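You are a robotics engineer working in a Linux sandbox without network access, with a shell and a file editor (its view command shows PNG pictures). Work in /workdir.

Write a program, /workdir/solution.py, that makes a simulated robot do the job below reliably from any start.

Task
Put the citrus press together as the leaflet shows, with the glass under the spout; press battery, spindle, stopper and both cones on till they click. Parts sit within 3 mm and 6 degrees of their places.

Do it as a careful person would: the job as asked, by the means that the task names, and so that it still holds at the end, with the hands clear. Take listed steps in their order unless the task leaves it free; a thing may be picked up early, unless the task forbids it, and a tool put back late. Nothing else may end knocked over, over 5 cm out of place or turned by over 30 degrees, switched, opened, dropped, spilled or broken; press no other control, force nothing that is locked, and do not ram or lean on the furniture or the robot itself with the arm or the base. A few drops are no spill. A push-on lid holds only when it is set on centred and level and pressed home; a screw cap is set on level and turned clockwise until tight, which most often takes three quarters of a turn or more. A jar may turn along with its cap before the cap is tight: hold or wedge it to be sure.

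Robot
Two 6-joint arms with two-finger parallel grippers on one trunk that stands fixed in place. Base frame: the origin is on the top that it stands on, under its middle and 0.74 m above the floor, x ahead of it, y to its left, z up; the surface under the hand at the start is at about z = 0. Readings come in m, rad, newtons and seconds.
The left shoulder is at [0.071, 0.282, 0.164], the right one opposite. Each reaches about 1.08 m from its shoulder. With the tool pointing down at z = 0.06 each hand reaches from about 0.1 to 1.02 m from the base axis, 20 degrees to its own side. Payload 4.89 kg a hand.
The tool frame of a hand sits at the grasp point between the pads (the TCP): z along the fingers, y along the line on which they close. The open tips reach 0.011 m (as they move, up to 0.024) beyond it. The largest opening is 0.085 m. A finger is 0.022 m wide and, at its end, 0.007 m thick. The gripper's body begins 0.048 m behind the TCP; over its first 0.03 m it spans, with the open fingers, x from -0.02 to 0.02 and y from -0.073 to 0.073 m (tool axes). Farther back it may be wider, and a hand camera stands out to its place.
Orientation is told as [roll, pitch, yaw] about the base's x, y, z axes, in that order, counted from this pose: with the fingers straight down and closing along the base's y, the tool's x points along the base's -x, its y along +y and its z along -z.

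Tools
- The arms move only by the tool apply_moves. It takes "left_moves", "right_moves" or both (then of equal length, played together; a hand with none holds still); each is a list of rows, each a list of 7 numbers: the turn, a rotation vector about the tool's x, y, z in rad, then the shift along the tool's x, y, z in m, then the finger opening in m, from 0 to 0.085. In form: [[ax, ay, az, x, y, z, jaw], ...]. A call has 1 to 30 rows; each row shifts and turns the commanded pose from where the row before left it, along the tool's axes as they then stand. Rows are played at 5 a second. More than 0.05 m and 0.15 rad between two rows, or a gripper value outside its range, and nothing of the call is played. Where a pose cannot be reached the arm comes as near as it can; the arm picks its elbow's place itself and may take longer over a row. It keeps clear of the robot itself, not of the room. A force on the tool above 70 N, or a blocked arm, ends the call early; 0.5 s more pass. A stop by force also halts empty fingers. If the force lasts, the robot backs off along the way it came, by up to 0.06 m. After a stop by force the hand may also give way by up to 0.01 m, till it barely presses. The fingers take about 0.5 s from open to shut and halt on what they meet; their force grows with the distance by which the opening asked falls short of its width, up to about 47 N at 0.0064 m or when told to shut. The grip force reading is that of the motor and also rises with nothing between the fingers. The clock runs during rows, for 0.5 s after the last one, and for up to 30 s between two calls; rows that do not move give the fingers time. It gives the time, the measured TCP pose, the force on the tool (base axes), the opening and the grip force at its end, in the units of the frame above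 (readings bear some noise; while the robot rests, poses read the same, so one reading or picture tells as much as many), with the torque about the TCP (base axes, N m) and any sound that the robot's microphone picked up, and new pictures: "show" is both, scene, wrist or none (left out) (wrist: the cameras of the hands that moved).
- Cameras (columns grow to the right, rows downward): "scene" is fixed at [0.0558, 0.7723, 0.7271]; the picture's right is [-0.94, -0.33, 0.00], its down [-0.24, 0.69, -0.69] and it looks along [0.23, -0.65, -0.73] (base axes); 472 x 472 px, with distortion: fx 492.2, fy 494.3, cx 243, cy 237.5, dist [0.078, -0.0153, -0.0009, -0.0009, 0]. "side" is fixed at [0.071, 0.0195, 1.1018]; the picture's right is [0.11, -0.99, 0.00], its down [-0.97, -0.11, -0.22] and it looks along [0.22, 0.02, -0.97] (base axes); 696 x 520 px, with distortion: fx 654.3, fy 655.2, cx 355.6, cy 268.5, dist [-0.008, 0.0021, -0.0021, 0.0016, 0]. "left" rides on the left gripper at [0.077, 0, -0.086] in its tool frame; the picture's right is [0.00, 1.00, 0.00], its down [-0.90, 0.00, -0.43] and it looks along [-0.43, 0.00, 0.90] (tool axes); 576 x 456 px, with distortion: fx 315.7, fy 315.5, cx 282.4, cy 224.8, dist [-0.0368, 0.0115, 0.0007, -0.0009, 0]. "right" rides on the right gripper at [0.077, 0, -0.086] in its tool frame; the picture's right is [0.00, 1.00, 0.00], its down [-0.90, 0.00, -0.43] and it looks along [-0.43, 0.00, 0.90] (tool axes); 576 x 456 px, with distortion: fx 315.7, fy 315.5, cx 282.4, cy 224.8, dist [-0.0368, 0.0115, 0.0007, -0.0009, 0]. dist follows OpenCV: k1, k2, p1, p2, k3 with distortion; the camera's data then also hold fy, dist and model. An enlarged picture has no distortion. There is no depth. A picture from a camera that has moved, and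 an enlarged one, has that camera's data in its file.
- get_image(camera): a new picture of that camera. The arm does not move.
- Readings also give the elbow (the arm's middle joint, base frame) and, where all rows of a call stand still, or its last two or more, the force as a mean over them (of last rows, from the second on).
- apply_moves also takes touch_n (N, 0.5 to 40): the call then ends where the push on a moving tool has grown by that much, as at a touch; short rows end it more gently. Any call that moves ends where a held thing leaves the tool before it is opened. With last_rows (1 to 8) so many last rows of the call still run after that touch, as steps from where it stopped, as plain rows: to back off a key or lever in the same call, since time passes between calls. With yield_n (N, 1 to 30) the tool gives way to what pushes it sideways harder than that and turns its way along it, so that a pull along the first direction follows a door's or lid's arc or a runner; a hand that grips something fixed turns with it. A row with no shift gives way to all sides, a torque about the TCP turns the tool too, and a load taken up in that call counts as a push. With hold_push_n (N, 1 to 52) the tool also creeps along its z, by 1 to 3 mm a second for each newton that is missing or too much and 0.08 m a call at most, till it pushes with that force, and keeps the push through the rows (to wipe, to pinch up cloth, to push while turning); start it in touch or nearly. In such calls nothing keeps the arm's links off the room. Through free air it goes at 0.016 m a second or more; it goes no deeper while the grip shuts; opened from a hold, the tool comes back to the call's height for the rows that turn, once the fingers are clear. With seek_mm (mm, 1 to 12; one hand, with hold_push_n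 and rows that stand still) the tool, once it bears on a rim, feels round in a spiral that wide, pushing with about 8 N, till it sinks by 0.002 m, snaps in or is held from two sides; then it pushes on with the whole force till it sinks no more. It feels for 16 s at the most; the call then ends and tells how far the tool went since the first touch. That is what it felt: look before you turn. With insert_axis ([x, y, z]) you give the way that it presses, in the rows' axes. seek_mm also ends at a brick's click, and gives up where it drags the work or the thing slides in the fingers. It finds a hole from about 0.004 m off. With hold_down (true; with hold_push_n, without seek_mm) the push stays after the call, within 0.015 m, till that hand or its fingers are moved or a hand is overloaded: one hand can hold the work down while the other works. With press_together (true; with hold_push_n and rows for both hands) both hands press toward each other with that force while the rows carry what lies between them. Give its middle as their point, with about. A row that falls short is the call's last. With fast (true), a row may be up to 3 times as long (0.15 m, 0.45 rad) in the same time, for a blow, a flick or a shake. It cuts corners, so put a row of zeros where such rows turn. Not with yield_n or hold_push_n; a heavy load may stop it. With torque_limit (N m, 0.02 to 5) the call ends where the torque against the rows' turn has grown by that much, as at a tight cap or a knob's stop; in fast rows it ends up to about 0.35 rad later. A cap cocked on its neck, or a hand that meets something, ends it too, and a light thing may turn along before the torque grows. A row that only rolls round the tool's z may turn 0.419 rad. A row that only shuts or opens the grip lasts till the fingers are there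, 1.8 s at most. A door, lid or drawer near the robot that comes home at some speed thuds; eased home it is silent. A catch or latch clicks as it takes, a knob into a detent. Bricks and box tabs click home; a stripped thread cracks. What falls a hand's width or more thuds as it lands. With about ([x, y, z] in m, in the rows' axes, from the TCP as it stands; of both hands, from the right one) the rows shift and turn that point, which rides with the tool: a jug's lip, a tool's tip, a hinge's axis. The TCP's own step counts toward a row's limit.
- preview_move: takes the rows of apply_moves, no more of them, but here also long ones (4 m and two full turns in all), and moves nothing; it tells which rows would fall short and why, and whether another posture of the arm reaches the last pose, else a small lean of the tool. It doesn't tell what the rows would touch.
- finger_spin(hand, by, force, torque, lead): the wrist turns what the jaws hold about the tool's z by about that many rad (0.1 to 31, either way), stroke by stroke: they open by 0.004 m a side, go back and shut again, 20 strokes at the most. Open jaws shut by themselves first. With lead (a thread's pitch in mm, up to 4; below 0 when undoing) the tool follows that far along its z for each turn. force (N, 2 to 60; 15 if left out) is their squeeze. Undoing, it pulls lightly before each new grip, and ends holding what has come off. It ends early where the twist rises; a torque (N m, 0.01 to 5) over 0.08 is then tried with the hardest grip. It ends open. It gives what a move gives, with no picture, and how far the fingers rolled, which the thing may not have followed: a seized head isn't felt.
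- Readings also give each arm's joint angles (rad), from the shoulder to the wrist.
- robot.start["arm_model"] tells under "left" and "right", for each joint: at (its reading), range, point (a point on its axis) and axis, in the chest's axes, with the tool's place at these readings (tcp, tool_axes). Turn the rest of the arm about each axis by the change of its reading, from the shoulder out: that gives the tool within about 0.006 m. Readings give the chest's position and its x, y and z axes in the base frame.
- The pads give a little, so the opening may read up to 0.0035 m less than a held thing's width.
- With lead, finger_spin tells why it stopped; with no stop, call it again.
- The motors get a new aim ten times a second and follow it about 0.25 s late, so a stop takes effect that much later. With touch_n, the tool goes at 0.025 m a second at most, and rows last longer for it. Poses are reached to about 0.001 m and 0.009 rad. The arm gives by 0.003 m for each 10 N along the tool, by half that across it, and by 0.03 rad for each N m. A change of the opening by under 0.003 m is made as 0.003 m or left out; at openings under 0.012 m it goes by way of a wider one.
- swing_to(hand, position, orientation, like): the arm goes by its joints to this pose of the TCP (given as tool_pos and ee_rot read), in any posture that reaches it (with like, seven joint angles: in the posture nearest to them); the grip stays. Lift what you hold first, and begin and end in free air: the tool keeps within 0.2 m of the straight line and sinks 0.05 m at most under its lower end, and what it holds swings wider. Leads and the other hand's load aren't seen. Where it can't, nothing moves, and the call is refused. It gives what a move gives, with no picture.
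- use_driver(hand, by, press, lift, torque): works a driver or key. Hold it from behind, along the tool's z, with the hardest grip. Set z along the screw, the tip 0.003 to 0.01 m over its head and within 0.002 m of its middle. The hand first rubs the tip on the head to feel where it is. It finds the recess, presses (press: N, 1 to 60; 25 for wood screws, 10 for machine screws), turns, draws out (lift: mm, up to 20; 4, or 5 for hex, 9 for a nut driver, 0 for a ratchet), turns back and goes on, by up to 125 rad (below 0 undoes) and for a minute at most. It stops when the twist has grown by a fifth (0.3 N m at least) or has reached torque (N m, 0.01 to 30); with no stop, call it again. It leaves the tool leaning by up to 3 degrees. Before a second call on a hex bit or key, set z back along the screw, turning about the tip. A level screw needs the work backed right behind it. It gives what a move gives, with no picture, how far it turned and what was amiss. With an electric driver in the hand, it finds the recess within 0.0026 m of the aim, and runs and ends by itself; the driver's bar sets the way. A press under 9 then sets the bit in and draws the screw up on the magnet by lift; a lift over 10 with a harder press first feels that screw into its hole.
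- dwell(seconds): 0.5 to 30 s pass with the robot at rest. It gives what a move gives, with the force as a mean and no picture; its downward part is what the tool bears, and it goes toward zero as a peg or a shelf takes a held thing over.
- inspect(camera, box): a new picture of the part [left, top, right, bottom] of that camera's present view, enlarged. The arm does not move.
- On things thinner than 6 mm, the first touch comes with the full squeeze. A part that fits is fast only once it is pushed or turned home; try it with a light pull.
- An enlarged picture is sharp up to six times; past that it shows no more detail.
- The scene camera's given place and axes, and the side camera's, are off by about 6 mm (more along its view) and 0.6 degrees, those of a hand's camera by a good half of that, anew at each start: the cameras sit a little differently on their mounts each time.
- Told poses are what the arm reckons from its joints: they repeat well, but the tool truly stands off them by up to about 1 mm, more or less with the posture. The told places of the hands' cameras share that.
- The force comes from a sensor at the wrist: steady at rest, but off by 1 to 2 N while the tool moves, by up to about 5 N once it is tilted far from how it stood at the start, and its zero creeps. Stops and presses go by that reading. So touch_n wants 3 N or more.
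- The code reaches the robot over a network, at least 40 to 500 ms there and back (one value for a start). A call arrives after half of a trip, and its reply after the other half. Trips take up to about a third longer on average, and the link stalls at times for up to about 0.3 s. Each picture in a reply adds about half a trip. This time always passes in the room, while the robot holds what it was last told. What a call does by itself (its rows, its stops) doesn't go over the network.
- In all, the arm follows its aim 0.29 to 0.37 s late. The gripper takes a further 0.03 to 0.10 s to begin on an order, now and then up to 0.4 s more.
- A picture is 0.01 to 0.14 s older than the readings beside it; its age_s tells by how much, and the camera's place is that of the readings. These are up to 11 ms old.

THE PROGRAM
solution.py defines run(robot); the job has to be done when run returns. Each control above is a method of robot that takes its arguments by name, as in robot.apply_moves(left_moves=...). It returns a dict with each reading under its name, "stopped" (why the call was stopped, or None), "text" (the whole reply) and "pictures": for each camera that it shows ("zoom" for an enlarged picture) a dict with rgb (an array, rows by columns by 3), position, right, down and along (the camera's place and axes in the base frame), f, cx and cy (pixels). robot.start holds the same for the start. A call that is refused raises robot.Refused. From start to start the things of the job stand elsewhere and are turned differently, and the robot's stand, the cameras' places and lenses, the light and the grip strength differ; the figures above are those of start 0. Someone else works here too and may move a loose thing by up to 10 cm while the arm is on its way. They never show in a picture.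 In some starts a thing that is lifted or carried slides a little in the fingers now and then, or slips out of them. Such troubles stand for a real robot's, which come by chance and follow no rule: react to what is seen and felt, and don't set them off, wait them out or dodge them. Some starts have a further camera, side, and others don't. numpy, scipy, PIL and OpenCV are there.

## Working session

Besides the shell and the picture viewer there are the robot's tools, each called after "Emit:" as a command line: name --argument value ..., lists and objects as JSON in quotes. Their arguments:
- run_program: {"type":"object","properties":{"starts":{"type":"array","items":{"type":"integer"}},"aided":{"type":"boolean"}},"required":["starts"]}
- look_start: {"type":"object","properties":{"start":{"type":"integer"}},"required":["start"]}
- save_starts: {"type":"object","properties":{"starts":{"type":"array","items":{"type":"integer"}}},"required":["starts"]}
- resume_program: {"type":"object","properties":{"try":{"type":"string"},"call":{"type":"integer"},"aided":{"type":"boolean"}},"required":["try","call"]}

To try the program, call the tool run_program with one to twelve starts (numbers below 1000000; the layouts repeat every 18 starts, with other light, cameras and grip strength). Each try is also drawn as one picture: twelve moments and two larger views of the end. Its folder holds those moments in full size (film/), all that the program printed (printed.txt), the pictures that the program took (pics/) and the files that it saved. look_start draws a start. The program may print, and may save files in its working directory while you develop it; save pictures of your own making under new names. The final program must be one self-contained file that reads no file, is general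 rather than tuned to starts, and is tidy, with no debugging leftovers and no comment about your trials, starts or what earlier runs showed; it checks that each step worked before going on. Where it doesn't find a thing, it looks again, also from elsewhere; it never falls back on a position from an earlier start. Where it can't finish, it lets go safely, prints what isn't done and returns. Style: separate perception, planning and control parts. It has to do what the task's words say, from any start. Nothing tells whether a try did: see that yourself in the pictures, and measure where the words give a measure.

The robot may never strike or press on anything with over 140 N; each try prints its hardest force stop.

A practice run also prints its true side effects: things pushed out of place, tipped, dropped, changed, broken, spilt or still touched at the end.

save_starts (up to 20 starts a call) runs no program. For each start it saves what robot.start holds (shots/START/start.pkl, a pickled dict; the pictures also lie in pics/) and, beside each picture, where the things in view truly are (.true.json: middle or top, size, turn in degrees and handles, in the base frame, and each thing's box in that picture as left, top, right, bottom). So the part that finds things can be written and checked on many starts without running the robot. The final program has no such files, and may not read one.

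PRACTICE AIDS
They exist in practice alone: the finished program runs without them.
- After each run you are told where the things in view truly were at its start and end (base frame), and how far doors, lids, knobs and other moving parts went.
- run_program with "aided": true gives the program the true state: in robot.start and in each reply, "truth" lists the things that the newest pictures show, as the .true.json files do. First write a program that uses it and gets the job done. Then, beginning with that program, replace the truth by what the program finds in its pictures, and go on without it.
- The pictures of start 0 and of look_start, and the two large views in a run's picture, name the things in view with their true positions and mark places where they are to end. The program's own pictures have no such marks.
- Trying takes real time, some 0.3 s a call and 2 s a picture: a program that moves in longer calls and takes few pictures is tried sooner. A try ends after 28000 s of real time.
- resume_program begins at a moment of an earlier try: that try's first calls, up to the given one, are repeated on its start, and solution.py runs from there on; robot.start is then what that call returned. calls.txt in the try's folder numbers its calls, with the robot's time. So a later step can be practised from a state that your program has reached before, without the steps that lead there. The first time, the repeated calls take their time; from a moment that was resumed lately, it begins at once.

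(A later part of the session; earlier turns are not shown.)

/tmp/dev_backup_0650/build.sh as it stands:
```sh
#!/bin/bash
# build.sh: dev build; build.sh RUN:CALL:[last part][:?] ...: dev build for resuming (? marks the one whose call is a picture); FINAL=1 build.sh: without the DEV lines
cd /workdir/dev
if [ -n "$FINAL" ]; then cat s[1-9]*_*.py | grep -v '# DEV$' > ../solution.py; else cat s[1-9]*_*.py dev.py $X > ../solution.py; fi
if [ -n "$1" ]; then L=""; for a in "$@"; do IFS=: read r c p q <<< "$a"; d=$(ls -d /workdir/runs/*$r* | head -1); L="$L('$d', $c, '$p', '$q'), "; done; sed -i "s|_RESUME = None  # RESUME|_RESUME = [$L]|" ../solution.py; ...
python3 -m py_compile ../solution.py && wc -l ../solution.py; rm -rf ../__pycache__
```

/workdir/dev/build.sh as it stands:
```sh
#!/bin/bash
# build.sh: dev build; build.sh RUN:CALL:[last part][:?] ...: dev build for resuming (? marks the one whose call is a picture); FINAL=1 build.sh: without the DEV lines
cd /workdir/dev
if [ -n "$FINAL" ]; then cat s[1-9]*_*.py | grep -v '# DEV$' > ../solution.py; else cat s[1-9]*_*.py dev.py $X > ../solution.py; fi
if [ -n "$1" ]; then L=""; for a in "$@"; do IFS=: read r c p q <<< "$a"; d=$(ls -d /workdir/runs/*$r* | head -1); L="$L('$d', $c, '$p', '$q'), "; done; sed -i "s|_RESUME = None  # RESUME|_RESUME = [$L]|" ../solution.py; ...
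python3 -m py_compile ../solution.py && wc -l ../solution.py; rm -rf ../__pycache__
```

```bash
cd /workdir; grep -n -A46 "===== collector" runs/043_start115/log.txt | cut -c1-170; sed -n 1,26p runs/043_start112/log.txt | cut -c1-150 | tail -9
```

```text
110: 279   517 ===== collector
111- 279   517 @
112- 285   526 spout 0.57 0.57 0 0.07
113- 285   526 close look 0.79 [394.3 139.4   8.8] tilt 0.0 yaw 179.1 d[ 0.8  1.2 -0.2] r[-0.   0.  -0.2]
114- 285   526 plan right 0.6 w3 open 20 tilt 0/0 seat
115- 289   533 pre-grasp 0.85 d[-0.1  0.4  0.1] r[0. 0. 0.]
116- 293   539 @
117- 296   542 in hand 0.72 129 d[-0.9 -0.6  1.5] r[ 0.2  0.1 -0.2]
118- 296   542 base 0.56 164 d[ 0.   0.4 -0.2] r[0.  0.  0.3]
119- 299   546 in hand 0.79 118 d[0.  0.  0.1] r[-0.  0. -0.]
120- 299   546 base 0.56 282 d[-0.1  0.1  0.1] r[ 0.   0.  -0.1]
121- 301   549 touch at [1.06 0.95 0.82] force [1.1 0.7 4.7]
122- 303   553 @
123- 310   562 base 0.54 270 d[ 0.2 -0.3 -0.1] r[ 0.   0.  -0.2]
124- 310   562 spout 0.52 0.52 0 0.10
125- 310   562 seated 0.68 [  0.6  -0.8 103.4] tilt 3.2 yaw 0.2
126- 310   562 SETBACK it sits askew 
127- 310   562 @
128- 316   573 spout 0.52 0.52 0 0.12
129- 316   573 close look 0.76 [339.2 -73.8 103.7] tilt 3.3 yaw -168.4 d[-0.   0.1 -0. ] r[-0.3  0.  -5.2]
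130- 316   573 plan right 0.6 w3 open 20 tilt 3/0 seat
131- 320   578 pre-grasp 0.79 d[-0.   0.  -0.1] r[-0.  0.  0.]
132- 324   585 @
133- 327   587 in hand 0.54 151 d[-0.3  0.6  1.5] r[-0.2 -0.3  0.9]
134- 327   587 base 0.63 158 d[-0.3  0.2 -0.1] r[ 0.   0.  -0.2]
135- 330   591 in hand 0.63 143 d[ 0.  -0.1  0.2] r[0.1 0.1 0.7]
136- 330   591 base 0.57 267 d[ 0.2  0.  -0.1] r[0.  0.  0.1]
137- 332   594 touch at [0.25 0.05 6.41] force [-0.4  0.5  1. ]
138- 333   601 seek at [-1.95 -2.45  6.41] False
139- 335   603 SETBACK it doesn't go in 
140- 335   603 @
141- 335   603 new plan right 1.8 w3 open 20 tilt 3/0 seat
142- 338   606 in hand 0.54 151 d[-0.  -0.1  0.1] r[0.  0.1 0. ]
143- 338   606 base 0.63 158 d[-0.1  0.   0.1] r[ 0.   0.  -0.1]
144- 341   610 in hand 0.63 142 d[ 0.1  0.  -0.1] r[0.  0.1 0.2]
145- 341   610 base 0.58 266 d[ 0.   0.1 -0.2] r[0.  0.  0.1]
146- 343   612 touch at [ 0.65 -0.63  7.29] force [-0.1  0.4 -1.1]
147- 344   628 seek at [-1.25  3.47  0.29] False
148- 346   632 @
149- 353   642 base 0.55 272 d[ 0.1 -0.3  0.2] r[0.  0.  0.1]
150- 353   642 spout 0.54 0.54 0 0.11
151- 353   642 seated 0.79 [  0.1  -0.3 100.4] tilt 0.3 yaw 1.6
152- 353   642 ===== stopper
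153- 353   642 @
154- 359   655 close look 0.93 [279.8 309.3   8.7] tilt 0.0 yaw -0.0 d[0.7 2.1 0.2] r[-0. -0. -0.]
155- 359   655 plan right 1.9 w20 open 35 tilt 10/10 seat
156- 363   662 pre-grasp 0.99 d[0.1 0.4 0. ] r[0. 0. 0.]
  45    73 glass 0.42 [ 420.4 -462.6    6.6] tilt 13.9 yaw -0.1
  54   119 settled 0.55 [ 415.7 -462.1    8.4] tilt 17.7 yaw -0.0
  54   119 close look 0.55 [ 415.7 -462.1    8.4] tilt 17.7 yaw -0.0 d[-4.7  0.4  1.9] r[ 0.2  3.8 -0. ]
  54   119 @
  60   133 close look 0.69 [ 290.1 -448.5   18.1] tilt 90.0 yaw -129.1 d[-0.1 -0.1  0.6] r[ 0. -0. -0.]
  60   133 plan right 8.1 w40 open 55 tilt 30/30 rest [ 492.6 -372.6   10. ] tilt 90.0 yaw -75.8
  64   145 pre-grasp 0.66 d[ 0.3  0.5 -0. ] r[-0.  -0.  -0.1]
  68   153 @
  71   158 in hand 0.77 77 d[-0.4 -0.4  0.3] r[-0.3  0.   0.4]
```

View /workdir/runs/043_start115/film.png

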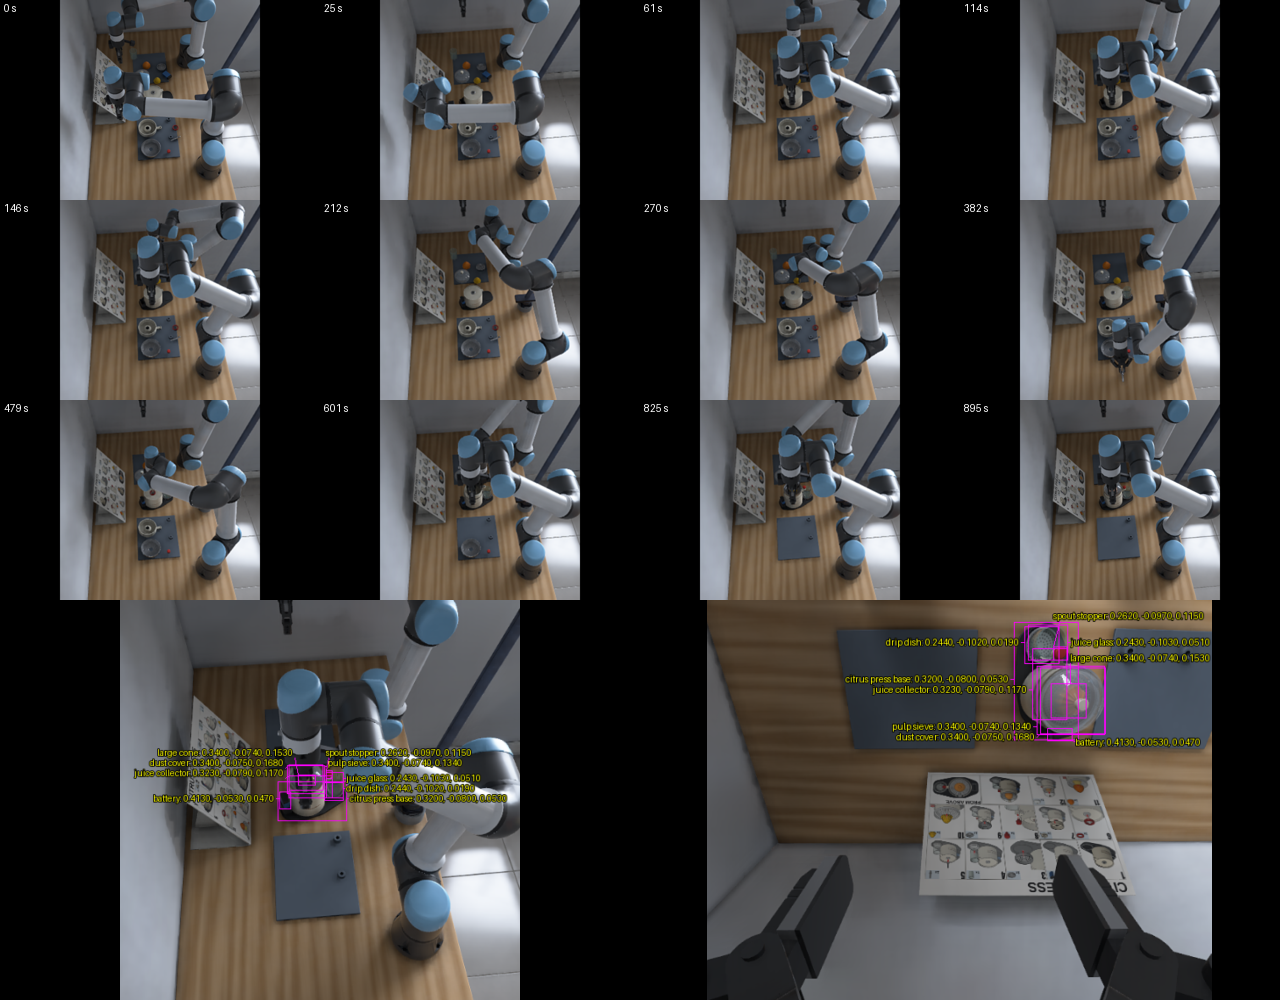

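```bash
cd /workdir; FINAL=1 dev/build.sh; python3 - <<'E'
import ast,re,builtins,collections
src=open('/workdir/solution.py').read();t=ast.parse(src)
print('long lines',[i+1 for i,l in enumerate(src.split('\n')) if len(l)>120])
print('trailing',[i+1 for i,l in enumerate(src.split('\n')) if l!=l.rstrip()])
words=collections.Counter(re.findall(r'[A-Za-z_]\w*',src))
defs=set()
for n in ast.walk(t):
    if isinstance(n,(ast.FunctionDef,ast.ClassDef)): defs.add(n.name)
    if isinstance(n,ast.Name) and isinstance(n.ctx,ast.Store): defs.add(n.id)
    if isinstance(n,ast.Attribute) and isinstance(n.ctx,ast.Store): defs.add(n.attr)
    if isinstance(n,ast.arg): defs.add(n.arg)
    if isinstance(n,(ast.Import,ast.ImportFrom)): defs|={(a.asname or a.name) for a in n.names}
    if isinstance(n,ast.ExceptHandler) and n.name: defs.add(n.name)
print('used once',[d for d in defs if words[d]<2])
print('undefined',{n.id for n in ast.walk(t) if isinstance(n,ast.Name) and isinstance(n.ctx,ast.Load)}-defs-set(dir(builtins)))
for f in ast.walk(t):
    if isinstance(f,ast.FunctionDef):
        st={n.id for n in ast.walk(f) if isinstance(n,ast.Name) and isinstance(n.ctx,ast.Store)}|{a.arg for a in f.args.args}
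        ld={n.id for n in ast.walk(f) if isinstance(n,ast.Name) and isinstance(n.ctx,ast.Load)}
        u=st-ld-{'_','self'}
        if u: print('unused local',f.name,u)
E
grep -n -i -E "DEV|open\(|pickle|truth|trial|debug|start [0-9]|layout|earlier run|imwrite|sleep" solution.py; grep -n "print(" solution.py; md5sum solution.py; cp solution.py /tmp/final_candidate.py
```

```text
2519 ../solution.py
long lines []
trailing []
used once []
undefined set()
unused local outline {'eye'}
unused local hides {'eye'}
1047:def in_the_open(shape, pose, views, masks):
1058:    fits = [f for f in fits if f.score > SURE and in_the_open(SOCKET, f.pose, views, masks) > 0.8]
1139:                and (masks is None or in_the_open(shape, pose, views, masks) > 0.6)
1757:                or self.into_the_open(takes, old.pick @ in_tool))
1759:    def into_the_open(self, takes, pose):
2485:                print(f"{part.name}: {str(setback)[:90]}")
2510:                print(f"The {arm.hand} arm stays where it is: {setback}")
2519:    print("Not in place: " + ", ".join(missing) if missing else "The press is put together.")
b8ee503093161416463584db30a037a4  solution.py
```

Emit:
run_program --starts '[123,124,125,126,127,128,129,131,132,133,134,135]'

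```text
start 123: the program ran to its end; ended at 1195 s after 582 calls; force stops 0; side effects: none; picture: runs/044_start123/film.png
truly, at the start (base frame, m): citrus press base middle [0.309, -0.087, 0.053], turned 94.0 degrees; drip dish middle [0.218, -0.385, 0.015], turned -59.0 degrees; juice glass middle [0.435, -0.485, 0.044], turned 142.0 degrees; seal ring middle [0.212, 0.157, 0.012], turned -112.0 degrees; juice collector middle [0.381, 0.152, 0.025], turned -180.0 degrees; pulp sieve middle [0.344, 0.289, 0.022], turned 92.0 degrees; dust cover middle [0.392, -0.295, 0.039], turned -87.0 degrees; battery middle [0.326, -0.486, 0.018], turned -98.0 degrees; drive spindle middle [0.307, 0.042, 0.008], turned -73.0 degrees; spout stopper middle [0.428, 0.308, 0.02], turned -17.0 degrees; small cone middle [0.214, -0.288, 0.027], turned 66.0 degrees; large cone middle [0.361, -0.398, 0.032], turned -87.0 degrees; citrus press leaflet middle [0.603, -0.041, 0.133], turned -87.0 degrees; citrus press parts board middle [0.34, 0.207, 0.011], turned -90.0 degrees; citrus press parts board middle [0.335, -0.385, 0.004], turned -87.0 degrees
truly, at the end (base frame, m): citrus press base middle [0.308, -0.087, 0.053], turned 94.0 degrees; drip dish middle [0.303, -0.009, 0.019], turned 52.0 degrees; juice glass middle [0.302, -0.009, 0.051], turned -120.0 degrees; seal ring middle [0.31, -0.108, 0.105], turned -123.0 degrees; juice collector middle [0.309, -0.091, 0.117], turned 95.0 degrees; pulp sieve middle [0.31, -0.108, 0.134], turned 42.0 degrees; dust cover middle [0.31, -0.108, 0.168], turned -52.0 degrees; battery middle [0.316, -0.184, 0.048], turned -86.0 degrees; drive spindle middle [0.31, -0.108, 0.119], turned -150.0 degrees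; spout stopper middle [0.303, -0.028, 0.115], turned -155.0 degrees; small cone middle [0.31, -0.108, 0.145], turned -167.0 degrees; large cone middle [0.31, -0.108, 0.153], turned 19.0 degrees
battery: stopped in row 3 (left hand): the held thing left the tool; the commanded pose is now the 
battery: stopped in row 4 (left hand): the held thing left the tool; the commanded pose is now the 
spindle: the fingers don't get to it
collector: it sits askew
sieve: it has slid in the fingers
sieve: it sits askew
The press is put together.

start 124: the program ran to its end; ended at 853 s after 443 calls; force stops 0; side effects: none; picture: runs/044_start124/film.png
truly, at the start (base frame, m): citrus press base middle [0.321, -0.064, 0.053], turned 173.0 degrees; drip dish middle [0.239, -0.425, 0.015], turned -35.0 degrees; juice glass middle [0.455, -0.463, 0.044], turned -7.0 degrees; seal ring middle [0.251, 0.312, 0.013], turned 11.0 degrees; juice collector middle [0.379, 0.151, 0.025], turned -178.0 degrees; pulp sieve middle [0.43, 0.291, 0.022], turned -178.0 degrees; dust cover middle [0.404, -0.281, 0.039], turned -92.0 degrees; battery middle [0.343, -0.452, 0.018], turned -125.0 degrees; drive spindle middle [0.35, 0.07, 0.016], turned 146.0 degrees; spout stopper middle [0.236, 0.13, 0.02], turned -117.0 degrees; small cone middle [0.299, -0.237, 0.027], turned 133.0 degrees; large cone middle [0.364, -0.381, 0.032], turned -92.0 degrees; citrus press leaflet middle [0.593, -0.117, 0.133], turned -90.0 degrees; citrus press parts board middle [0.339, -0.365, 0.004], turned -92.0 degrees
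truly, at the end (base frame, m): citrus press base middle [0.321, -0.064, 0.053], turned 173.0 degrees; drip dish middle [0.244, -0.055, 0.019], turned 97.0 degrees; juice glass middle [0.243, -0.054, 0.051], turned 48.0 degrees; seal ring middle [0.342, -0.067, 0.105], turned -9.0 degrees; juice collector middle [0.326, -0.064, 0.117], turned 173.0 degrees; pulp sieve middle [0.341, -0.067, 0.134], turned 128.0 degrees; dust cover middle [0.342, -0.068, 0.168], turned -59.0 degrees; battery middle [0.418, -0.076, 0.047], turned -7.0 degrees; drive spindle middle [0.342, -0.067, 0.119], turned -52.0 degrees; spout stopper middle [0.263, -0.056, 0.115], turned -67.0 degrees; small cone middle [0.342, -0.067, 0.145], turned 170.0 degrees; large cone middle [0.342, -0.067, 0.153], turned -38.0 degrees
The press is put together.

start 125: the program ran to its end; ended at 946 s after 522 calls; force stops 0; side effects: none; picture: runs/044_start125/film.png
truly, at the start (base frame, m): citrus press base middle [0.318, 0.02, 0.053], turned -86.0 degrees; drip dish middle [0.211, -0.311, 0.015], turned 3.0 degrees; juice glass middle [0.423, -0.373, 0.044], turned -143.0 degrees; seal ring middle [0.258, 0.262, 0.013], turned -90.0 degrees; juice collector middle [0.382, 0.252, 0.025], turned 180.0 degrees; pulp sieve middle [0.399, 0.41, 0.022], turned -86.0 degrees; dust cover middle [0.39, -0.189, 0.039], turned -89.0 degrees; battery middle [0.346, -0.384, 0.018], turned -116.0 degrees; drive spindle middle [0.295, 0.354, 0.016], turned -99.0 degrees; spout stopper middle [0.452, 0.153, 0.012], turned -38.0 degrees; small cone middle [0.233, -0.169, 0.027], turned -116.0 degrees; large cone middle [0.355, -0.291, 0.032], turned -89.0 degrees; citrus press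 leaflet middle [0.603, 0.048, 0.133], turned -88.0 degrees; citrus press parts board middle [0.33, -0.277, 0.004], turned -89.0 degrees; citrus press parts board middle [0.34, 0.307, 0.011], turned -90.0 degrees
truly, at the end (base frame, m): citrus press base middle [0.318, 0.02, 0.053], turned -86.0 degrees; drip dish middle [0.323, -0.059, 0.019], turned -116.0 degrees; juice glass middle [0.324, -0.059, 0.051], turned -62.0 degrees; seal ring middle [0.317, 0.042, 0.105], turned -116.0 degrees; juice collector middle [0.318, 0.026, 0.117], turned -87.0 degrees; pulp sieve middle [0.317, 0.041, 0.134], turned -150.0 degrees; dust cover middle [0.316, 0.04, 0.168], turned -61.0 degrees; battery middle [0.311, 0.117, 0.047], turned 94.0 degrees; drive spindle middle [0.317, 0.041, 0.119], turned -30.0 degrees; spout stopper middle [0.321, -0.038, 0.115], turned -79.0 degrees; small cone middle [0.317, 0.041, 0.145], turned -91.0 degrees; large cone middle [0.317, 0.041, 0.153], turned -30.0 degrees
seal ring: stopped in row 3 (left hand): the held thing left the tool; the commanded pose is now the 
collector: it sits askew
sieve: it has slid in the fingers
sieve: it has slid in the fingers
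sieve: it sits askew
The press is put together.

start 126: the program ran to its end; ended at 1013 s after 498 calls; force stops 0; side effects: none; picture: runs/044_start126/film.png
truly, at the start (base frame, m): citrus press base middle [0.329, 0.014, 0.053], turned -7.0 degrees; drip dish middle [0.242, -0.261, 0.015], turned 147.0 degrees; juice glass middle [0.441, -0.306, 0.044], turned -12.0 degrees; seal ring middle [0.215, 0.329, 0.011], turned 4.0 degrees; juice collector middle [0.385, 0.251, 0.025], turned 179.0 degrees; pulp sieve middle [0.361, 0.415, 0.022], turned -14.0 degrees; dust cover middle [0.393, -0.17, 0.039], turned -87.0 degrees; battery middle [0.243, -0.358, 0.018], turned 102.0 degrees; drive spindle middle [0.403, 0.171, 0.016], turned 16.0 degrees; spout stopper middle [0.231, 0.206, 0.02], turned -63.0 degrees; small cone middle [0.214, -0.151, 0.027], turned 98.0 degrees; large cone middle [0.352, -0.334, 0.032], turned -99.0 degrees; citrus press leaflet middle [0.609, 0.02, 0.133], turned -93.0 degrees; citrus press parts board middle [0.345, 0.307, 0.011], turned -91.0 degrees
truly, at the end (base frame, m): citrus press base middle [0.329, 0.014, 0.053], turned -7.0 degrees; drip dish middle [0.407, 0.005, 0.019], turned 131.0 degrees; juice glass middle [0.407, 0.004, 0.051], turned 7.0 degrees; seal ring middle [0.308, 0.016, 0.105], turned 54.0 degrees; juice collector middle [0.324, 0.015, 0.117], turned -7.0 degrees; pulp sieve middle [0.308, 0.016, 0.134], turned -86.0 degrees; dust cover middle [0.308, 0.017, 0.168], turned -59.0 degrees; battery middle [0.232, 0.026, 0.047], turned 173.0 degrees; drive spindle middle [0.308, 0.017, 0.119], turned 30.0 degrees; spout stopper middle [0.387, 0.007, 0.115], turned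 -5.0 degrees; large cone middle [0.308, 0.017, 0.153], turned -38.0 degrees
seal ring: it has slid in the fingers
The press is put together.

start 127: the program ran to its end; ended at 764 s after 420 calls; force stops 0; side effects: none; picture: runs/044_start127/film.png
truly, at the start (base frame, m): citrus press base middle [0.325, 0.033, 0.053], turned -167.0 degrees; drip dish middle [0.293, -0.297, 0.015], turned 75.0 degrees; juice glass middle [0.422, -0.375, 0.044], turned -23.0 degrees; seal ring middle [0.252, 0.217, 0.013], turned 5.0 degrees; juice collector middle [0.375, 0.241, 0.025], turned -101.0 degrees; pulp sieve middle [0.352, 0.405, 0.022], turned -87.0 degrees; dust cover middle [0.405, -0.173, 0.039], turned -92.0 degrees; battery middle [0.197, -0.347, 0.016], turned 178.0 degrees; drive spindle middle [0.227, 0.363, 0.016], turned -124.0 degrees; spout stopper middle [0.244, 0.169, 0.02], turned 50.0 degrees; small cone middle [0.239, -0.189, 0.027], turned 168.0 degrees; large cone middle [0.438, -0.274, 0.032], turned -98.0 degrees; citrus press leaflet middle [0.611, 0.083, 0.133], turned -85.0 degrees; citrus press parts board middle [0.338, 0.302, 0.011], turned -88.0 degrees; citrus press parts board middle [0.34, -0.257, 0.004], turned -92.0 degrees
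truly, at the end (base frame, m): citrus press base middle [0.325, 0.033, 0.053], turned -167.0 degrees; drip dish middle [0.248, 0.016, 0.019], turned -107.0 degrees; juice glass middle [0.248, 0.015, 0.051], turned 42.0 degrees; seal ring middle [0.345, 0.038, 0.105], turned -36.0 degrees; juice collector middle [0.33, 0.034, 0.117], turned -166.0 degrees; pulp sieve middle [0.346, 0.038, 0.134], turned -144.0 degrees; dust cover middle [0.346, 0.037, 0.168], turned -61.0 degrees; battery middle [0.42, 0.054, 0.047], turned 13.0 degrees; drive spindle middle [0.346, 0.037, 0.119], turned 46.0 degrees; spout stopper middle [0.268, 0.019, 0.115], turned -7.0 degrees; small cone middle [0.346, 0.037, 0.145], turned -174.0 degrees; large cone middle [0.346, 0.037, 0.153], turned -61.0 degrees
The press is put together.

start 128: the program ran to its end; ended at 832 s after 425 calls; force stops 0; side effects: none; picture: runs/044_start128/film.png
truly, at the start (base frame, m): citrus press base middle [0.303, -0.091, 0.053], turned -92.0 degrees; drip dish middle [0.249, -0.386, 0.015], turned -171.0 degrees; juice glass middle [0.357, -0.493, 0.044], turned -9.0 degrees; seal ring middle [0.207, 0.077, 0.012], turned -97.0 degrees; juice collector middle [0.378, 0.137, 0.025], turned 179.0 degrees; pulp sieve middle [0.385, 0.276, 0.022], turned -91.0 degrees; dust cover middle [0.402, -0.291, 0.039], turned -90.0 degrees; battery middle [0.453, -0.47, 0.018], turned -47.0 degrees; drive spindle middle [0.261, 0.17, 0.016], turned 94.0 degrees; spout stopper middle [0.285, 0.254, 0.02], turned 92.0 degrees; small cone middle [0.261, -0.305, 0.027], turned 85.0 degrees; large cone middle [0.359, -0.406, 0.032], turned -24.0 degrees; citrus press leaflet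 middle [0.595, -0.113, 0.133], turned -94.0 degrees; citrus press parts board middle [0.338, 0.193, 0.011], turned -91.0 degrees; citrus press parts board middle [0.34, -0.377, 0.004], turned -90.0 degrees
truly, at the end (base frame, m): citrus press base middle [0.303, -0.091, 0.053], turned -92.0 degrees; drip dish middle [0.3, -0.169, 0.019], turned 68.0 degrees; juice glass middle [0.3, -0.17, 0.051], turned 84.0 degrees; seal ring middle [0.303, -0.07, 0.105], turned -146.0 degrees; juice collector middle [0.302, -0.086, 0.117], turned -91.0 degrees; pulp sieve middle [0.303, -0.07, 0.134], turned -135.0 degrees; dust cover middle [0.303, -0.07, 0.168], turned -48.0 degrees; battery middle [0.305, 0.006, 0.047], turned 89.0 degrees; drive spindle middle [0.303, -0.07, 0.119], turned 56.0 degrees; spout stopper middle [0.301, -0.15, 0.115], turned 68.0 degrees; small cone middle [0.303, -0.07, 0.145], turned 97.0 degrees; large cone middle [0.303, -0.07, 0.153], turned 49.0 degrees
The press is put together.

start 129: the program ran to its end; ended at 900 s after 462 calls; force stops 0; side effects: none; picture: runs/044_start129/film.png
truly, at the start (base frame, m): citrus press base middle [0.317, -0.087, 0.053], turned -86.0 degrees; drip dish middle [0.245, -0.425, 0.015], turned -81.0 degrees; juice glass middle [0.447, -0.443, 0.044], turned -91.0 degrees; seal ring middle [0.277, 0.317, 0.013], turned 17.0 degrees; juice collector middle [0.382, 0.152, 0.025], turned 180.0 degrees; pulp sieve middle [0.408, 0.32, 0.022], turned 101.0 degrees; dust cover middle [0.402, -0.291, 0.039], turned -90.0 degrees; battery middle [0.227, -0.296, 0.018], turned 173.0 degrees; drive spindle middle [0.279, 0.235, 0.016], turned -99.0 degrees; spout stopper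 middle [0.269, 0.157, 0.02], turned 164.0 degrees; small cone middle [0.301, -0.261, 0.027], turned -63.0 degrees; large cone middle [0.365, -0.392, 0.032], turned -90.0 degrees; citrus press leaflet middle [0.623, -0.082, 0.133], turned -88.0 degrees; citrus press parts board middle [0.34, -0.377, 0.004], turned -90.0 degrees; citrus press parts board middle [0.34, 0.207, 0.011], turned -90.0 degrees
truly, at the end (base frame, m): citrus press base middle [0.317, -0.087, 0.053], turned -86.0 degrees; drip dish middle [0.324, -0.166, 0.019], turned 142.0 degrees; juice glass middle [0.324, -0.166, 0.051], turned 2.0 degrees; seal ring middle [0.315, -0.066, 0.105], turned -25.0 degrees; juice collector middle [0.316, -0.083, 0.117], turned -86.0 degrees; pulp sieve middle [0.315, -0.067, 0.134], turned 43.0 degrees; dust cover middle [0.315, -0.068, 0.168], turned -58.0 degrees; battery middle [0.31, 0.01, 0.047], turned 94.0 degrees; drive spindle middle [0.316, -0.066, 0.119], turned 5.0 degrees; spout stopper middle [0.321, -0.147, 0.115], turned 167.0 degrees; small cone middle [0.316, -0.066, 0.145], turned -39.0 degrees; large cone middle [0.316, -0.066, 0.153], turned -41.0 degrees
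sieve: it has slid in the fingers
The press is put together.

start 131: the program ran to its end; ended at 733 s after 406 calls; force stops 0; side effects: none; picture: runs/044_start131/film.png
truly, at the start (base frame, m): citrus press base middle [0.273, -0.115, 0.053], turned 165.0 degrees; drip dish middle [0.242, -0.454, 0.015], turned 23.0 degrees; juice glass middle [0.452, -0.537, 0.044], turned -123.0 degrees; seal ring middle [0.447, -0.015, 0.005], turned -26.0 degrees; juice collector middle [0.381, 0.102, 0.025], turned -180.0 degrees; pulp sieve middle [0.408, 0.256, 0.022], turned -5.0 degrees; dust cover middle [0.402, -0.36, 0.039], turned 119.0 degrees; battery middle [0.252, -0.536, 0.018], turned -165.0 degrees; drive spindle middle [0.211, 0.255, 0.014], turned -171.0 degrees; spout stopper middle [0.207, 0.025, 0.012], turned -140.0 degrees; small cone middle [0.219, -0.316, 0.027], turned -33.0 degrees; large cone middle [0.344, -0.486, 0.032], turned 180.0 degrees; citrus press leaflet middle [0.606, -0.173, 0.133], turned -85.0 degrees; citrus press parts board middle [0.34, 0.157, 0.011], turned -90.0 degrees
truly, at the end (base frame, m): citrus press base middle [0.273, -0.115, 0.053], turned 165.0 degrees; drip dish middle [0.197, -0.094, 0.019], turned 107.0 degrees; juice glass middle [0.197, -0.094, 0.051], turned -66.0 degrees; seal ring middle [0.293, -0.12, 0.105], turned 18.0 degrees; juice collector middle [0.277, -0.116, 0.117], turned 163.0 degrees; pulp sieve middle [0.293, -0.12, 0.134], turned -53.0 degrees; dust cover middle [0.294, -0.121, 0.168], turned 157.0 degrees; battery middle [0.367, -0.14, 0.047], turned -15.0 degrees; drive spindle middle [0.293, -0.12, 0.119], turned 73.0 degrees; spout stopper middle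 [0.217, -0.097, 0.115], turned -159.0 degrees; large cone middle [0.293, -0.12, 0.153], turned -105.0 degrees
The press is put together.

start 132: the program ran to its end; ended at 805 s after 427 calls; force stops 0; side effects: none; picture: runs/044_start132/film.png
truly, at the start (base frame, m): citrus press base middle [0.289, 0.019, 0.053], turned 157.0 degrees; drip dish middle [0.211, -0.3, 0.014], turned -163.0 degrees; juice glass middle [0.396, -0.386, 0.044], turned -47.0 degrees; seal ring middle [0.211, 0.224, 0.01], turned 0.0 degrees; juice collector middle [0.381, 0.291, 0.025], turned -176.0 degrees; pulp sieve middle [0.297, 0.415, 0.022], turned -176.0 degrees; dust cover middle [0.402, -0.191, 0.039], turned -90.0 degrees; battery middle [0.21, -0.193, 0.017], turned 180.0 degrees; drive spindle middle [0.283, 0.315, 0.016], turned 32.0 degrees; spout stopper middle [0.388, 0.156, 0.012], turned -3.0 degrees; small cone middle [0.225, -0.394, 0.027], turned -94.0 degrees; large cone middle [0.304, -0.301, 0.032], turned 174.0 degrees; citrus press leaflet middle [0.598, 0.1, 0.133], turned -88.0 degrees; citrus press parts board middle [0.34, -0.277, 0.004], turned -90.0 degrees; citrus press parts board middle [0.336, 0.343, 0.011], turned -86.0 degrees
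truly, at the end (base frame, m): citrus press base middle [0.29, 0.019, 0.053], turned 157.0 degrees; drip dish middle [0.217, 0.05, 0.019], turned 97.0 degrees; juice glass middle [0.216, 0.05, 0.051], turned -17.0 degrees; seal ring middle [0.309, 0.011, 0.105], turned -38.0 degrees; juice collector middle [0.294, 0.018, 0.117], turned 158.0 degrees; pulp sieve middle [0.308, 0.011, 0.134], turned 69.0 degrees; dust cover middle [0.309, 0.011, 0.168], turned -62.0 degrees; battery middle [0.379, -0.018, 0.047], turned -23.0 degrees; drive spindle middle [0.309, 0.011, 0.119], turned 37.0 degrees; spout stopper middle [0.235, 0.042, 0.115], turned -22.0 degrees; small cone middle [0.309, 0.011, 0.145], turned 46.0 degrees; large cone middle [0.309, 0.011, 0.153], turned -157.0 degrees
The press is put together.

start 133: the program ran to its end; ended at 1039 s after 503 calls; force stops 0; side effects: none; picture: runs/044_start133/film.png
truly, at the start (base frame, m): citrus press base middle [0.32, -0.08, 0.053], turned -163.0 degrees; drip dish middle [0.256, -0.364, 0.015], turned -54.0 degrees; juice glass middle [0.454, -0.49, 0.044], turned 15.0 degrees; seal ring middle [0.217, 0.148, 0.013], turned 92.0 degrees; juice collector middle [0.378, 0.14, 0.025], turned 179.0 degrees; pulp sieve middle [0.383, 0.279, 0.022], turned -91.0 degrees; dust cover middle [0.402, -0.291, 0.039], turned -90.0 degrees; battery middle [0.224, -0.283, 0.018], turned -133.0 degrees; drive spindle middle [0.226, 0.225, 0.016], turned 16.0 degrees; spout stopper middle [0.28, 0.309, 0.02], turned -56.0 degrees; small cone middle [0.298, -0.245, 0.027], turned -115.0 degrees; large cone middle [0.365, -0.392, 0.032], turned -90.0 degrees; citrus press leaflet middle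 [0.626, -0.139, 0.133], turned -91.0 degrees; citrus press parts board middle [0.337, 0.195, 0.011], turned -91.0 degrees
truly, at the end (base frame, m): citrus press base middle [0.32, -0.08, 0.053], turned -163.0 degrees; drip dish middle [0.245, -0.102, 0.019], turned 120.0 degrees; juice glass middle [0.244, -0.103, 0.051], turned 74.0 degrees; seal ring middle [0.34, -0.074, 0.105], turned 24.0 degrees; juice collector middle [0.324, -0.079, 0.117], turned -163.0 degrees; pulp sieve middle [0.34, -0.074, 0.134], turned -134.0 degrees; dust cover middle [0.339, -0.075, 0.168], turned -53.0 degrees; battery middle [0.413, -0.053, 0.047], turned 17.0 degrees; drive spindle middle [0.34, -0.074, 0.119], turned 31.0 degrees; spout stopper middle [0.264, -0.097, 0.115], turned 80.0 degrees; small cone middle [0.34, -0.074, 0.145], turned -106.0 degrees; large cone middle [0.34, -0.074, 0.153], turned -42.0 degrees
stopper: it isn't where it was
The press is put together.

start 134: the program ran to its end; ended at 872 s after 440 calls; force stops 0; side effects: none; picture: runs/044_start134/film.png
truly, at the start (base frame, m): citrus press base middle [0.311, 0.065, 0.053], turned -90.0 degrees; drip dish middle [0.268, -0.252, 0.015], turned -90.0 degrees; juice glass middle [0.462, -0.337, 0.044], turned 169.0 degrees; seal ring middle [0.234, 0.41, 0.013], turned 98.0 degrees; juice collector middle [0.378, 0.302, 0.025], turned 179.0 degrees; pulp sieve middle [0.446, 0.465, 0.022], turned 143.0 degrees; dust cover middle [0.402, -0.141, 0.039], turned -90.0 degrees; battery middle [0.221, -0.337, 0.018], turned -143.0 degrees; drive spindle middle [0.246, 0.479, 0.016], turned -87.0 degrees; spout stopper middle [0.431, 0.178, 0.012], turned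 -124.0 degrees; small cone middle [0.222, -0.144, 0.027], turned -110.0 degrees; large cone middle [0.365, -0.242, 0.032], turned -90.0 degrees; citrus press leaflet middle [0.59, -0.007, 0.133], turned -89.0 degrees; citrus press parts board middle [0.337, 0.358, 0.011], turned -91.0 degrees
truly, at the end (base frame, m): citrus press base middle [0.311, 0.065, 0.053], turned -90.0 degrees; drip dish middle [0.311, -0.013, 0.019], turned 143.0 degrees; juice glass middle [0.311, -0.014, 0.051], turned -123.0 degrees; seal ring middle [0.311, 0.087, 0.105], turned 60.0 degrees; juice collector middle [0.311, 0.069, 0.117], turned -90.0 degrees; pulp sieve middle [0.311, 0.085, 0.134], turned 71.0 degrees; dust cover middle [0.31, 0.085, 0.168], turned -74.0 degrees; battery middle [0.311, 0.162, 0.047], turned 90.0 degrees; drive spindle middle [0.311, 0.086, 0.119], turned 78.0 degrees; spout stopper middle [0.31, 0.006, 0.115], turned -162.0 degrees; small cone middle [0.311, 0.086, 0.145], turned -104.0 degrees; large cone middle [0.311, 0.086, 0.153], turned -59.0 degrees
seal ring: it isn't where it was
The press is put together.

start 135: the program ran to its end; ended at 1026 s after 491 calls; force stops 0; side effects: none; picture: runs/044_start135/film.png
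truly, at the start (base frame, m): citrus press base middle [0.313, -0.097, 0.053], turned -171.0 degrees; drip dish middle [0.214, -0.377, 0.014], turned 117.0 degrees; juice glass middle [0.449, -0.419, 0.044], turned 32.0 degrees; seal ring middle [0.288, 0.322, 0.013], turned -110.0 degrees; juice collector middle [0.377, 0.154, 0.025], turned 178.0 degrees; pulp sieve middle [0.454, 0.291, 0.022], turned -106.0 degrees; dust cover middle [0.406, -0.271, 0.039], turned -92.0 degrees; battery middle [0.285, -0.453, 0.018], turned -109.0 degrees; drive spindle middle [0.36, 0.317, 0.016], turned 139.0 degrees; spout stopper middle [0.424, 0.025, 0.012], turned 123.0 degrees; small cone middle [0.305, -0.269, 0.027], turned -178.0 degrees; large cone middle [0.366, -0.371, 0.032], turned -92.0 degrees; citrus press leaflet middle [0.607, -0.057, 0.133], turned -90.0 degrees; citrus press parts board middle [0.341, -0.355, 0.004], turned -92.0 degrees; citrus press parts board middle [0.338, 0.211, 0.011], turned -92.0 degrees
truly, at the end (base frame, m): citrus press base middle [0.313, -0.097, 0.053], turned -171.0 degrees; drip dish middle [0.235, -0.109, 0.019], turned -42.0 degrees; juice glass middle [0.234, -0.109, 0.051], turned 87.0 degrees; seal ring middle [0.334, -0.094, 0.105], turned -119.0 degrees; juice collector middle [0.319, -0.096, 0.117], turned -171.0 degrees; pulp sieve middle [0.335, -0.095, 0.134], turned -151.0 degrees; dust cover middle [0.334, -0.094, 0.168], turned -63.0 degrees; battery middle [0.409, -0.082, 0.047], turned 9.0 degrees; drive spindle middle [0.334, -0.094, 0.119], turned -52.0 degrees; spout stopper middle [0.256, -0.106, 0.115], turned 133.0 degrees; small cone middle [0.334, -0.094, 0.145], turned -151.0 degrees; large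 cone middle [0.334, -0.094, 0.153], turned -16.0 degrees
The press is put together.
```

```bash
cd /workdir; md5sum solution.py; ls runs/044_start126; ls runs/044_start126/pics | wc -l; head -c 600 runs/044_start126/calls.txt; echo; grep -c -i -E "click|snap" runs/044_start*/calls.txt
python3 - <<'E'
import numpy as np
# true ends of run 044 (mm): base x y yaw | dish glass ring collector(+yaw) sieve cover battery(+yaw) spindle stopper large cone
R={
123:(308,-87,94, 303,-9, 302,-9, 310,-108, 309,-91,95, 310,-108, 310,-108, 316,-184,-86, 310,-108, 303,-28, 310,-108),
124:(321,-64,173, 244,-55, 243,-54, 342,-67, 326,-64,173, 341,-67, 342,-68, 418,-76,-7, 342,-67, 263,-56, 342,-67),
125:(318,20,-86, 323,-59, 324,-59, 317,42, 318,26,-87, 317,41, 316,40, 311,117,94, 317,41, 321,-38, 317,41),
126:(329,14,-7, 407,5, 407,4, 308,16, 324,15,-7, 308,16, 308,17, 232,26,173, 308,17, 387,7, 308,17),
127:(325,33,-167, 248,16, 248,15, 345,38, 330,34,-166, 346,38, 346,37, 420,54,13, 346,37, 268,19, 346,37),
128:(303,-91,-92, 300,-169, 300,-170, 303,-70, 302,-86,-91, 303,-70, 303,-70, 305,6,89, 303,-70, 301,-150, 303,-70),
129:(317,-87,-86, 324,-166, 324,-166, 315,-66, 316,-83,-86, 315,-67, 315,-68, 310,10,94, 316,-66, 321,-147, 316,-66),
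131:(273,-115,165, 197,-94, 197,-94, 293,-120, 277,-116,163, 293,-120, 294,-121, 367,-140,-15, 293,-120, 217,-97, 293,-120),
132:(290,19,157, 217,50, 216,50, 309,11, 294,18,158, 308,11, 309,11, 379,-18,-23, 309,11, 235,42, 309,11),
133:(320,-80,-163, 245,-102, 244,-103, 340,-74, 324,-79,-163, 340,-74, 339,-75, 413,-53,17, 340,-74, 264,-97, 340,-74),
134:(311,65,-90, 311,-13, 311,-14, 311,87, 311,69,-90, 311,85, 310,85, 311,162,90, 311,86, 310,6, 311,86),
135:(313,-97,-171, 235,-109, 234,-109, 334,-94, 319,-96,-171, 335,-95, 334,-94, 409,-82,9, 334,-94, 256,-106, 334,-94)}
print('start dish glass ring coll yaw sieve cover batt yaw stopper cone')
for s,r in R.items():
    r=np.array(r,float);ax=r[21:23];u=(r[3:5]-r[18:20]);u/=np.linalg.norm(u)
    c=np.array([np.cos(np.radians(r[11])),np.sin(np.radians(r[11]))]);n=np.linalg.norm
    ax=r[19:21];u=r[3:5]-r[16:18];u/=n(u)
    print(s,*['%4.1f'%v for v in (n(r[3:5]-ax-100*u),n(r[5:7]-ax-100*u),n(r[7:9]-ax),n(r[9:11]-16.5*c-ax),r[11]-r[2],n(r[12:14]-ax),n(r[14:16]-ax),n(r[16:18]-ax+75.5*u),(r[18]-r[2]+90)%180-90,n(r[21:23]-ax-80*u),n(r[23:25]-ax))])
E
```

```text
b8ee503093161416463584db30a037a4  solution.py
calls.txt
film
film.png
pics
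printed.txt
solution.py
218
1 1.4 s apply_moves
2 2.8 s apply_moves
3 5.2 s apply_moves
4 7.6 s apply_moves
5 9.4 s apply_moves
6 10.6 s apply_moves
7 10.8 s inspect
8 12.1 s apply_moves
9 12.2 s inspect
10 15.2 s apply_moves
11 16.4 s apply_moves
12 16.6 s inspect
13 21.6 s apply_moves
14 22.8 s apply_moves
15 22.9 s inspect
16 26.2 s apply_moves
17 27.4 s apply_moves
18 27.6 s inspect
19 29.9 s apply_moves
20 31.1 s apply_moves
21 31.3 s inspect
22 34.6 s apply_moves
23 35.8 s apply_moves
24 36.0 s inspect
25 40.0 s apply_moves
26 41.8 s apply_moves
27 43.0 s apply_moves
28 43.1 s inspect
29 44.4 s apply_moves
30 44.6 
runs/044_start123/calls.txt:0
runs/044_start124/calls.txt:0
runs/044_start125/calls.txt:0
runs/044_start126/calls.txt:0
runs/044_start127/calls.txt:0
runs/044_start128/calls.txt:0
runs/044_start129/calls.txt:0
runs/044_start131/calls.txt:0
runs/044_start132/calls.txt:0
runs/044_start133/calls.txt:0
runs/044_start134/calls.txt:0
runs/044_start135/calls.txt:0
start dish glass ring coll yaw sieve cover batt yaw stopper cone
123  0.8  0.9  0.0  0.7  1.0  0.0  0.0  0.8  0.0  1.1  0.0
124  1.3  1.1  0.0  1.1  0.0  1.0  1.0  1.0  0.0  1.5  0.0
125  0.8  0.3  1.0  1.5 -1.0  0.0  1.4  1.1  0.0  1.7  0.0
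126  0.3  1.1  1.0  0.4  0.0  1.0  0.0  1.0  0.0  0.6  0.0
127  0.7  0.6  1.4  1.0  1.0  1.0  0.0  0.8  0.0  0.8  0.0
128  1.0  0.1  0.0  0.9  1.0  0.0  0.0  0.6  1.0  0.3  0.0
129  0.3  0.3  1.0  1.3  0.0  1.4  2.2  0.7  0.0  1.8  0.0
131  0.5  0.5  0.0  0.9 -2.0  0.0  1.4  1.2  0.0  2.4  0.0
132  0.4  0.8  0.0  0.9  1.0  1.0  0.0  0.4  0.0  0.2  0.0
133  1.0  1.0  0.0  0.3  0.0  0.0  1.4  0.5  0.0  1.0  0.0
134  1.0  0.0  1.0  0.5  0.0  1.0  1.4  0.5  0.0  1.0  0.0
135  0.4  1.2  0.0  1.4  0.0  1.4  0.0  0.6  0.0  1.1  0.0
```

View /workdir/runs/044_start126/film.png

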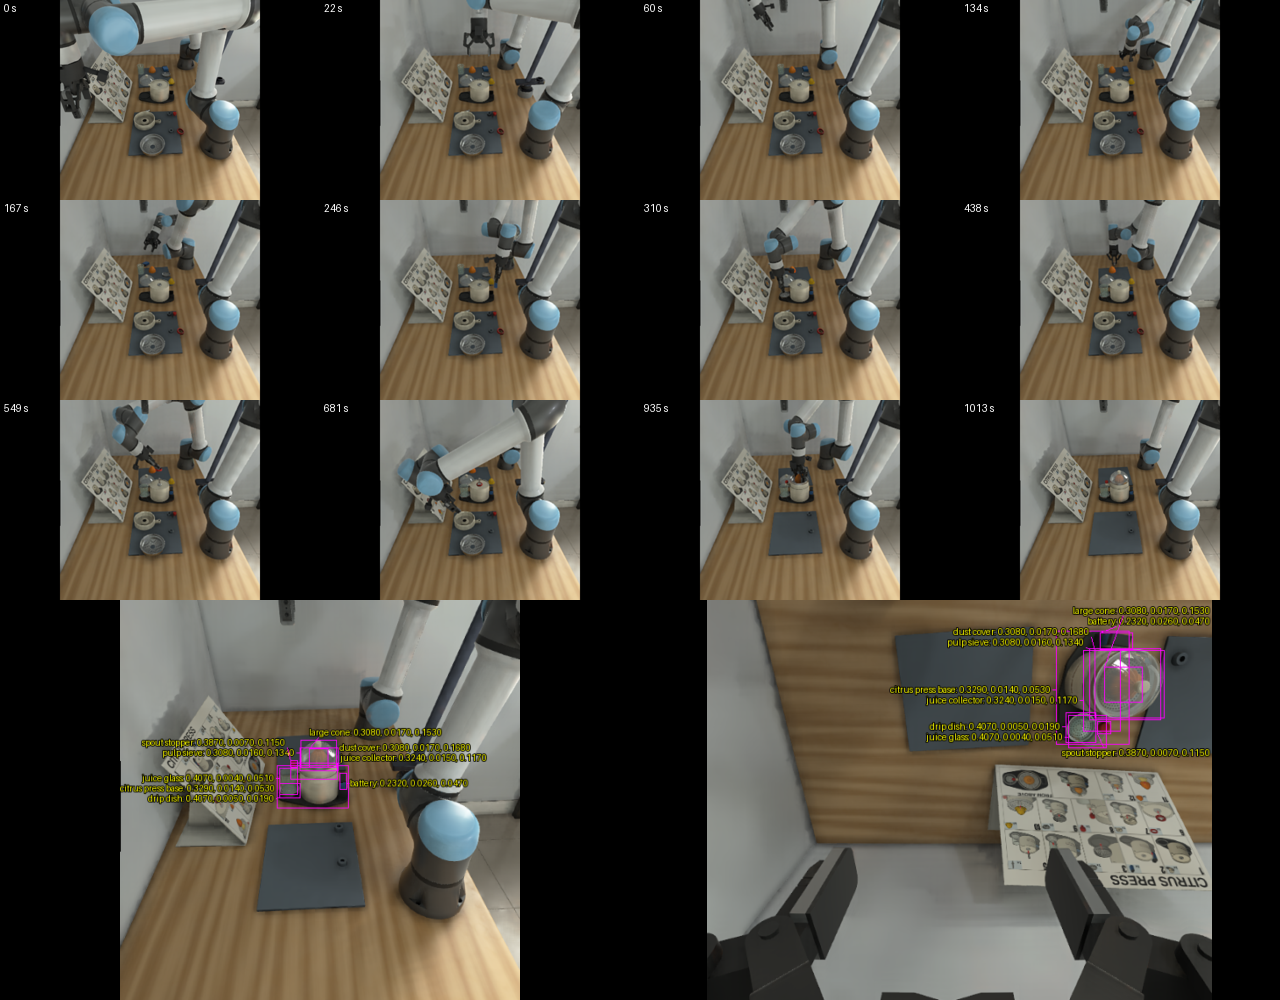

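View /workdir/runs/044_start131/film.png

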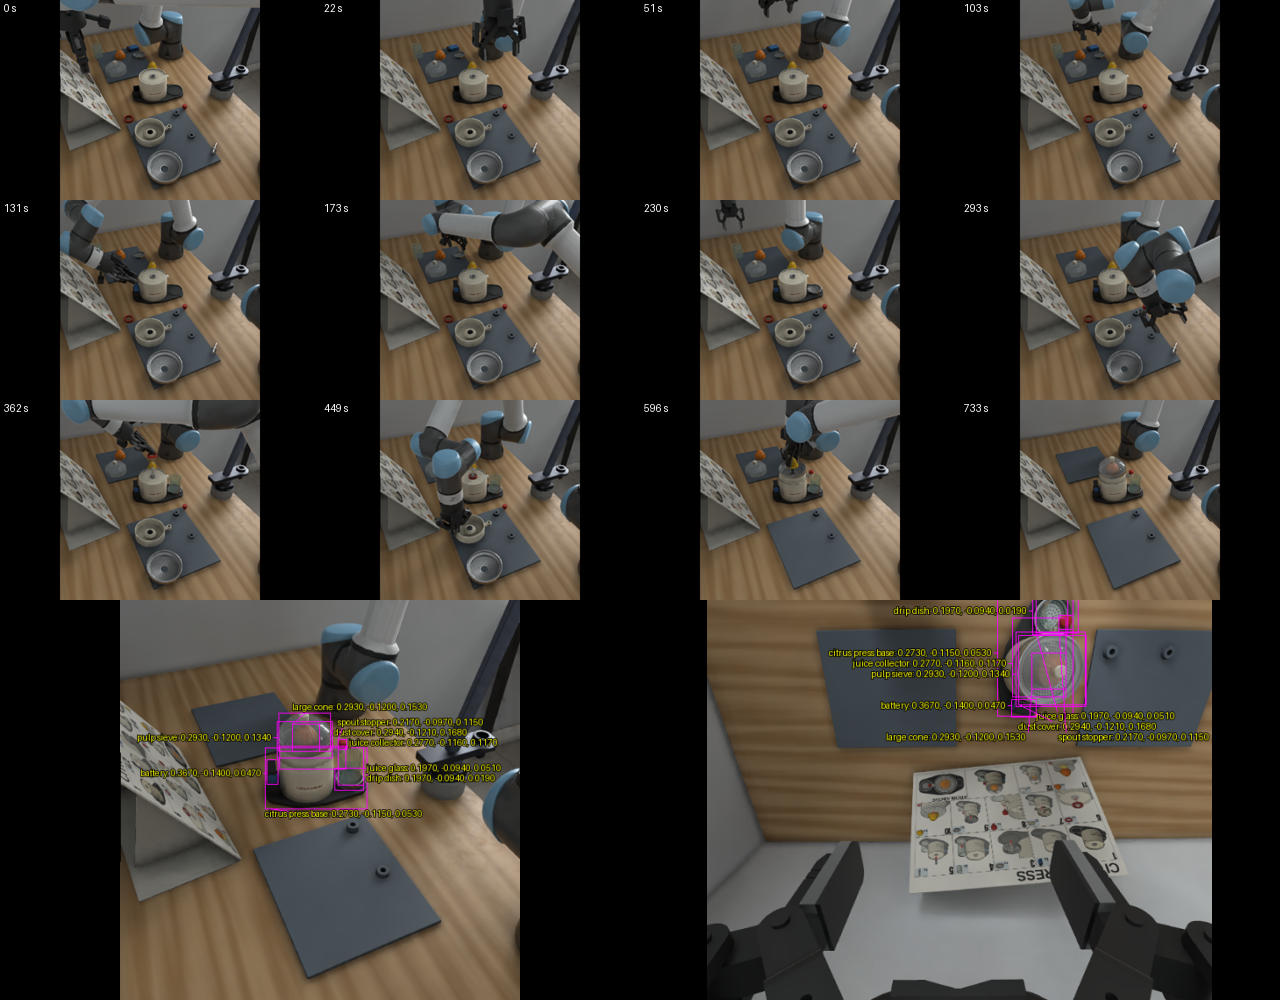

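```bash
cd /workdir; python3 - <<'E'
import cv2,glob,numpy as np
rows=[]
for s in (126,131):
    fs=sorted(glob.glob(f'runs/044_start{s}/pics/*.png')+glob.glob(f'runs/044_start{s}/pics/*.jpg'))
    ims=[cv2.resize(cv2.imread(f)[::-1,::-1],(256,203)) for f in fs[-16:-6]]
    rows+=[np.hstack(ims[:5]),np.hstack(ims[5:])]
cv2.imwrite('/tmp/m.png',np.vstack(rows))
E
```

```text
(no output)
```

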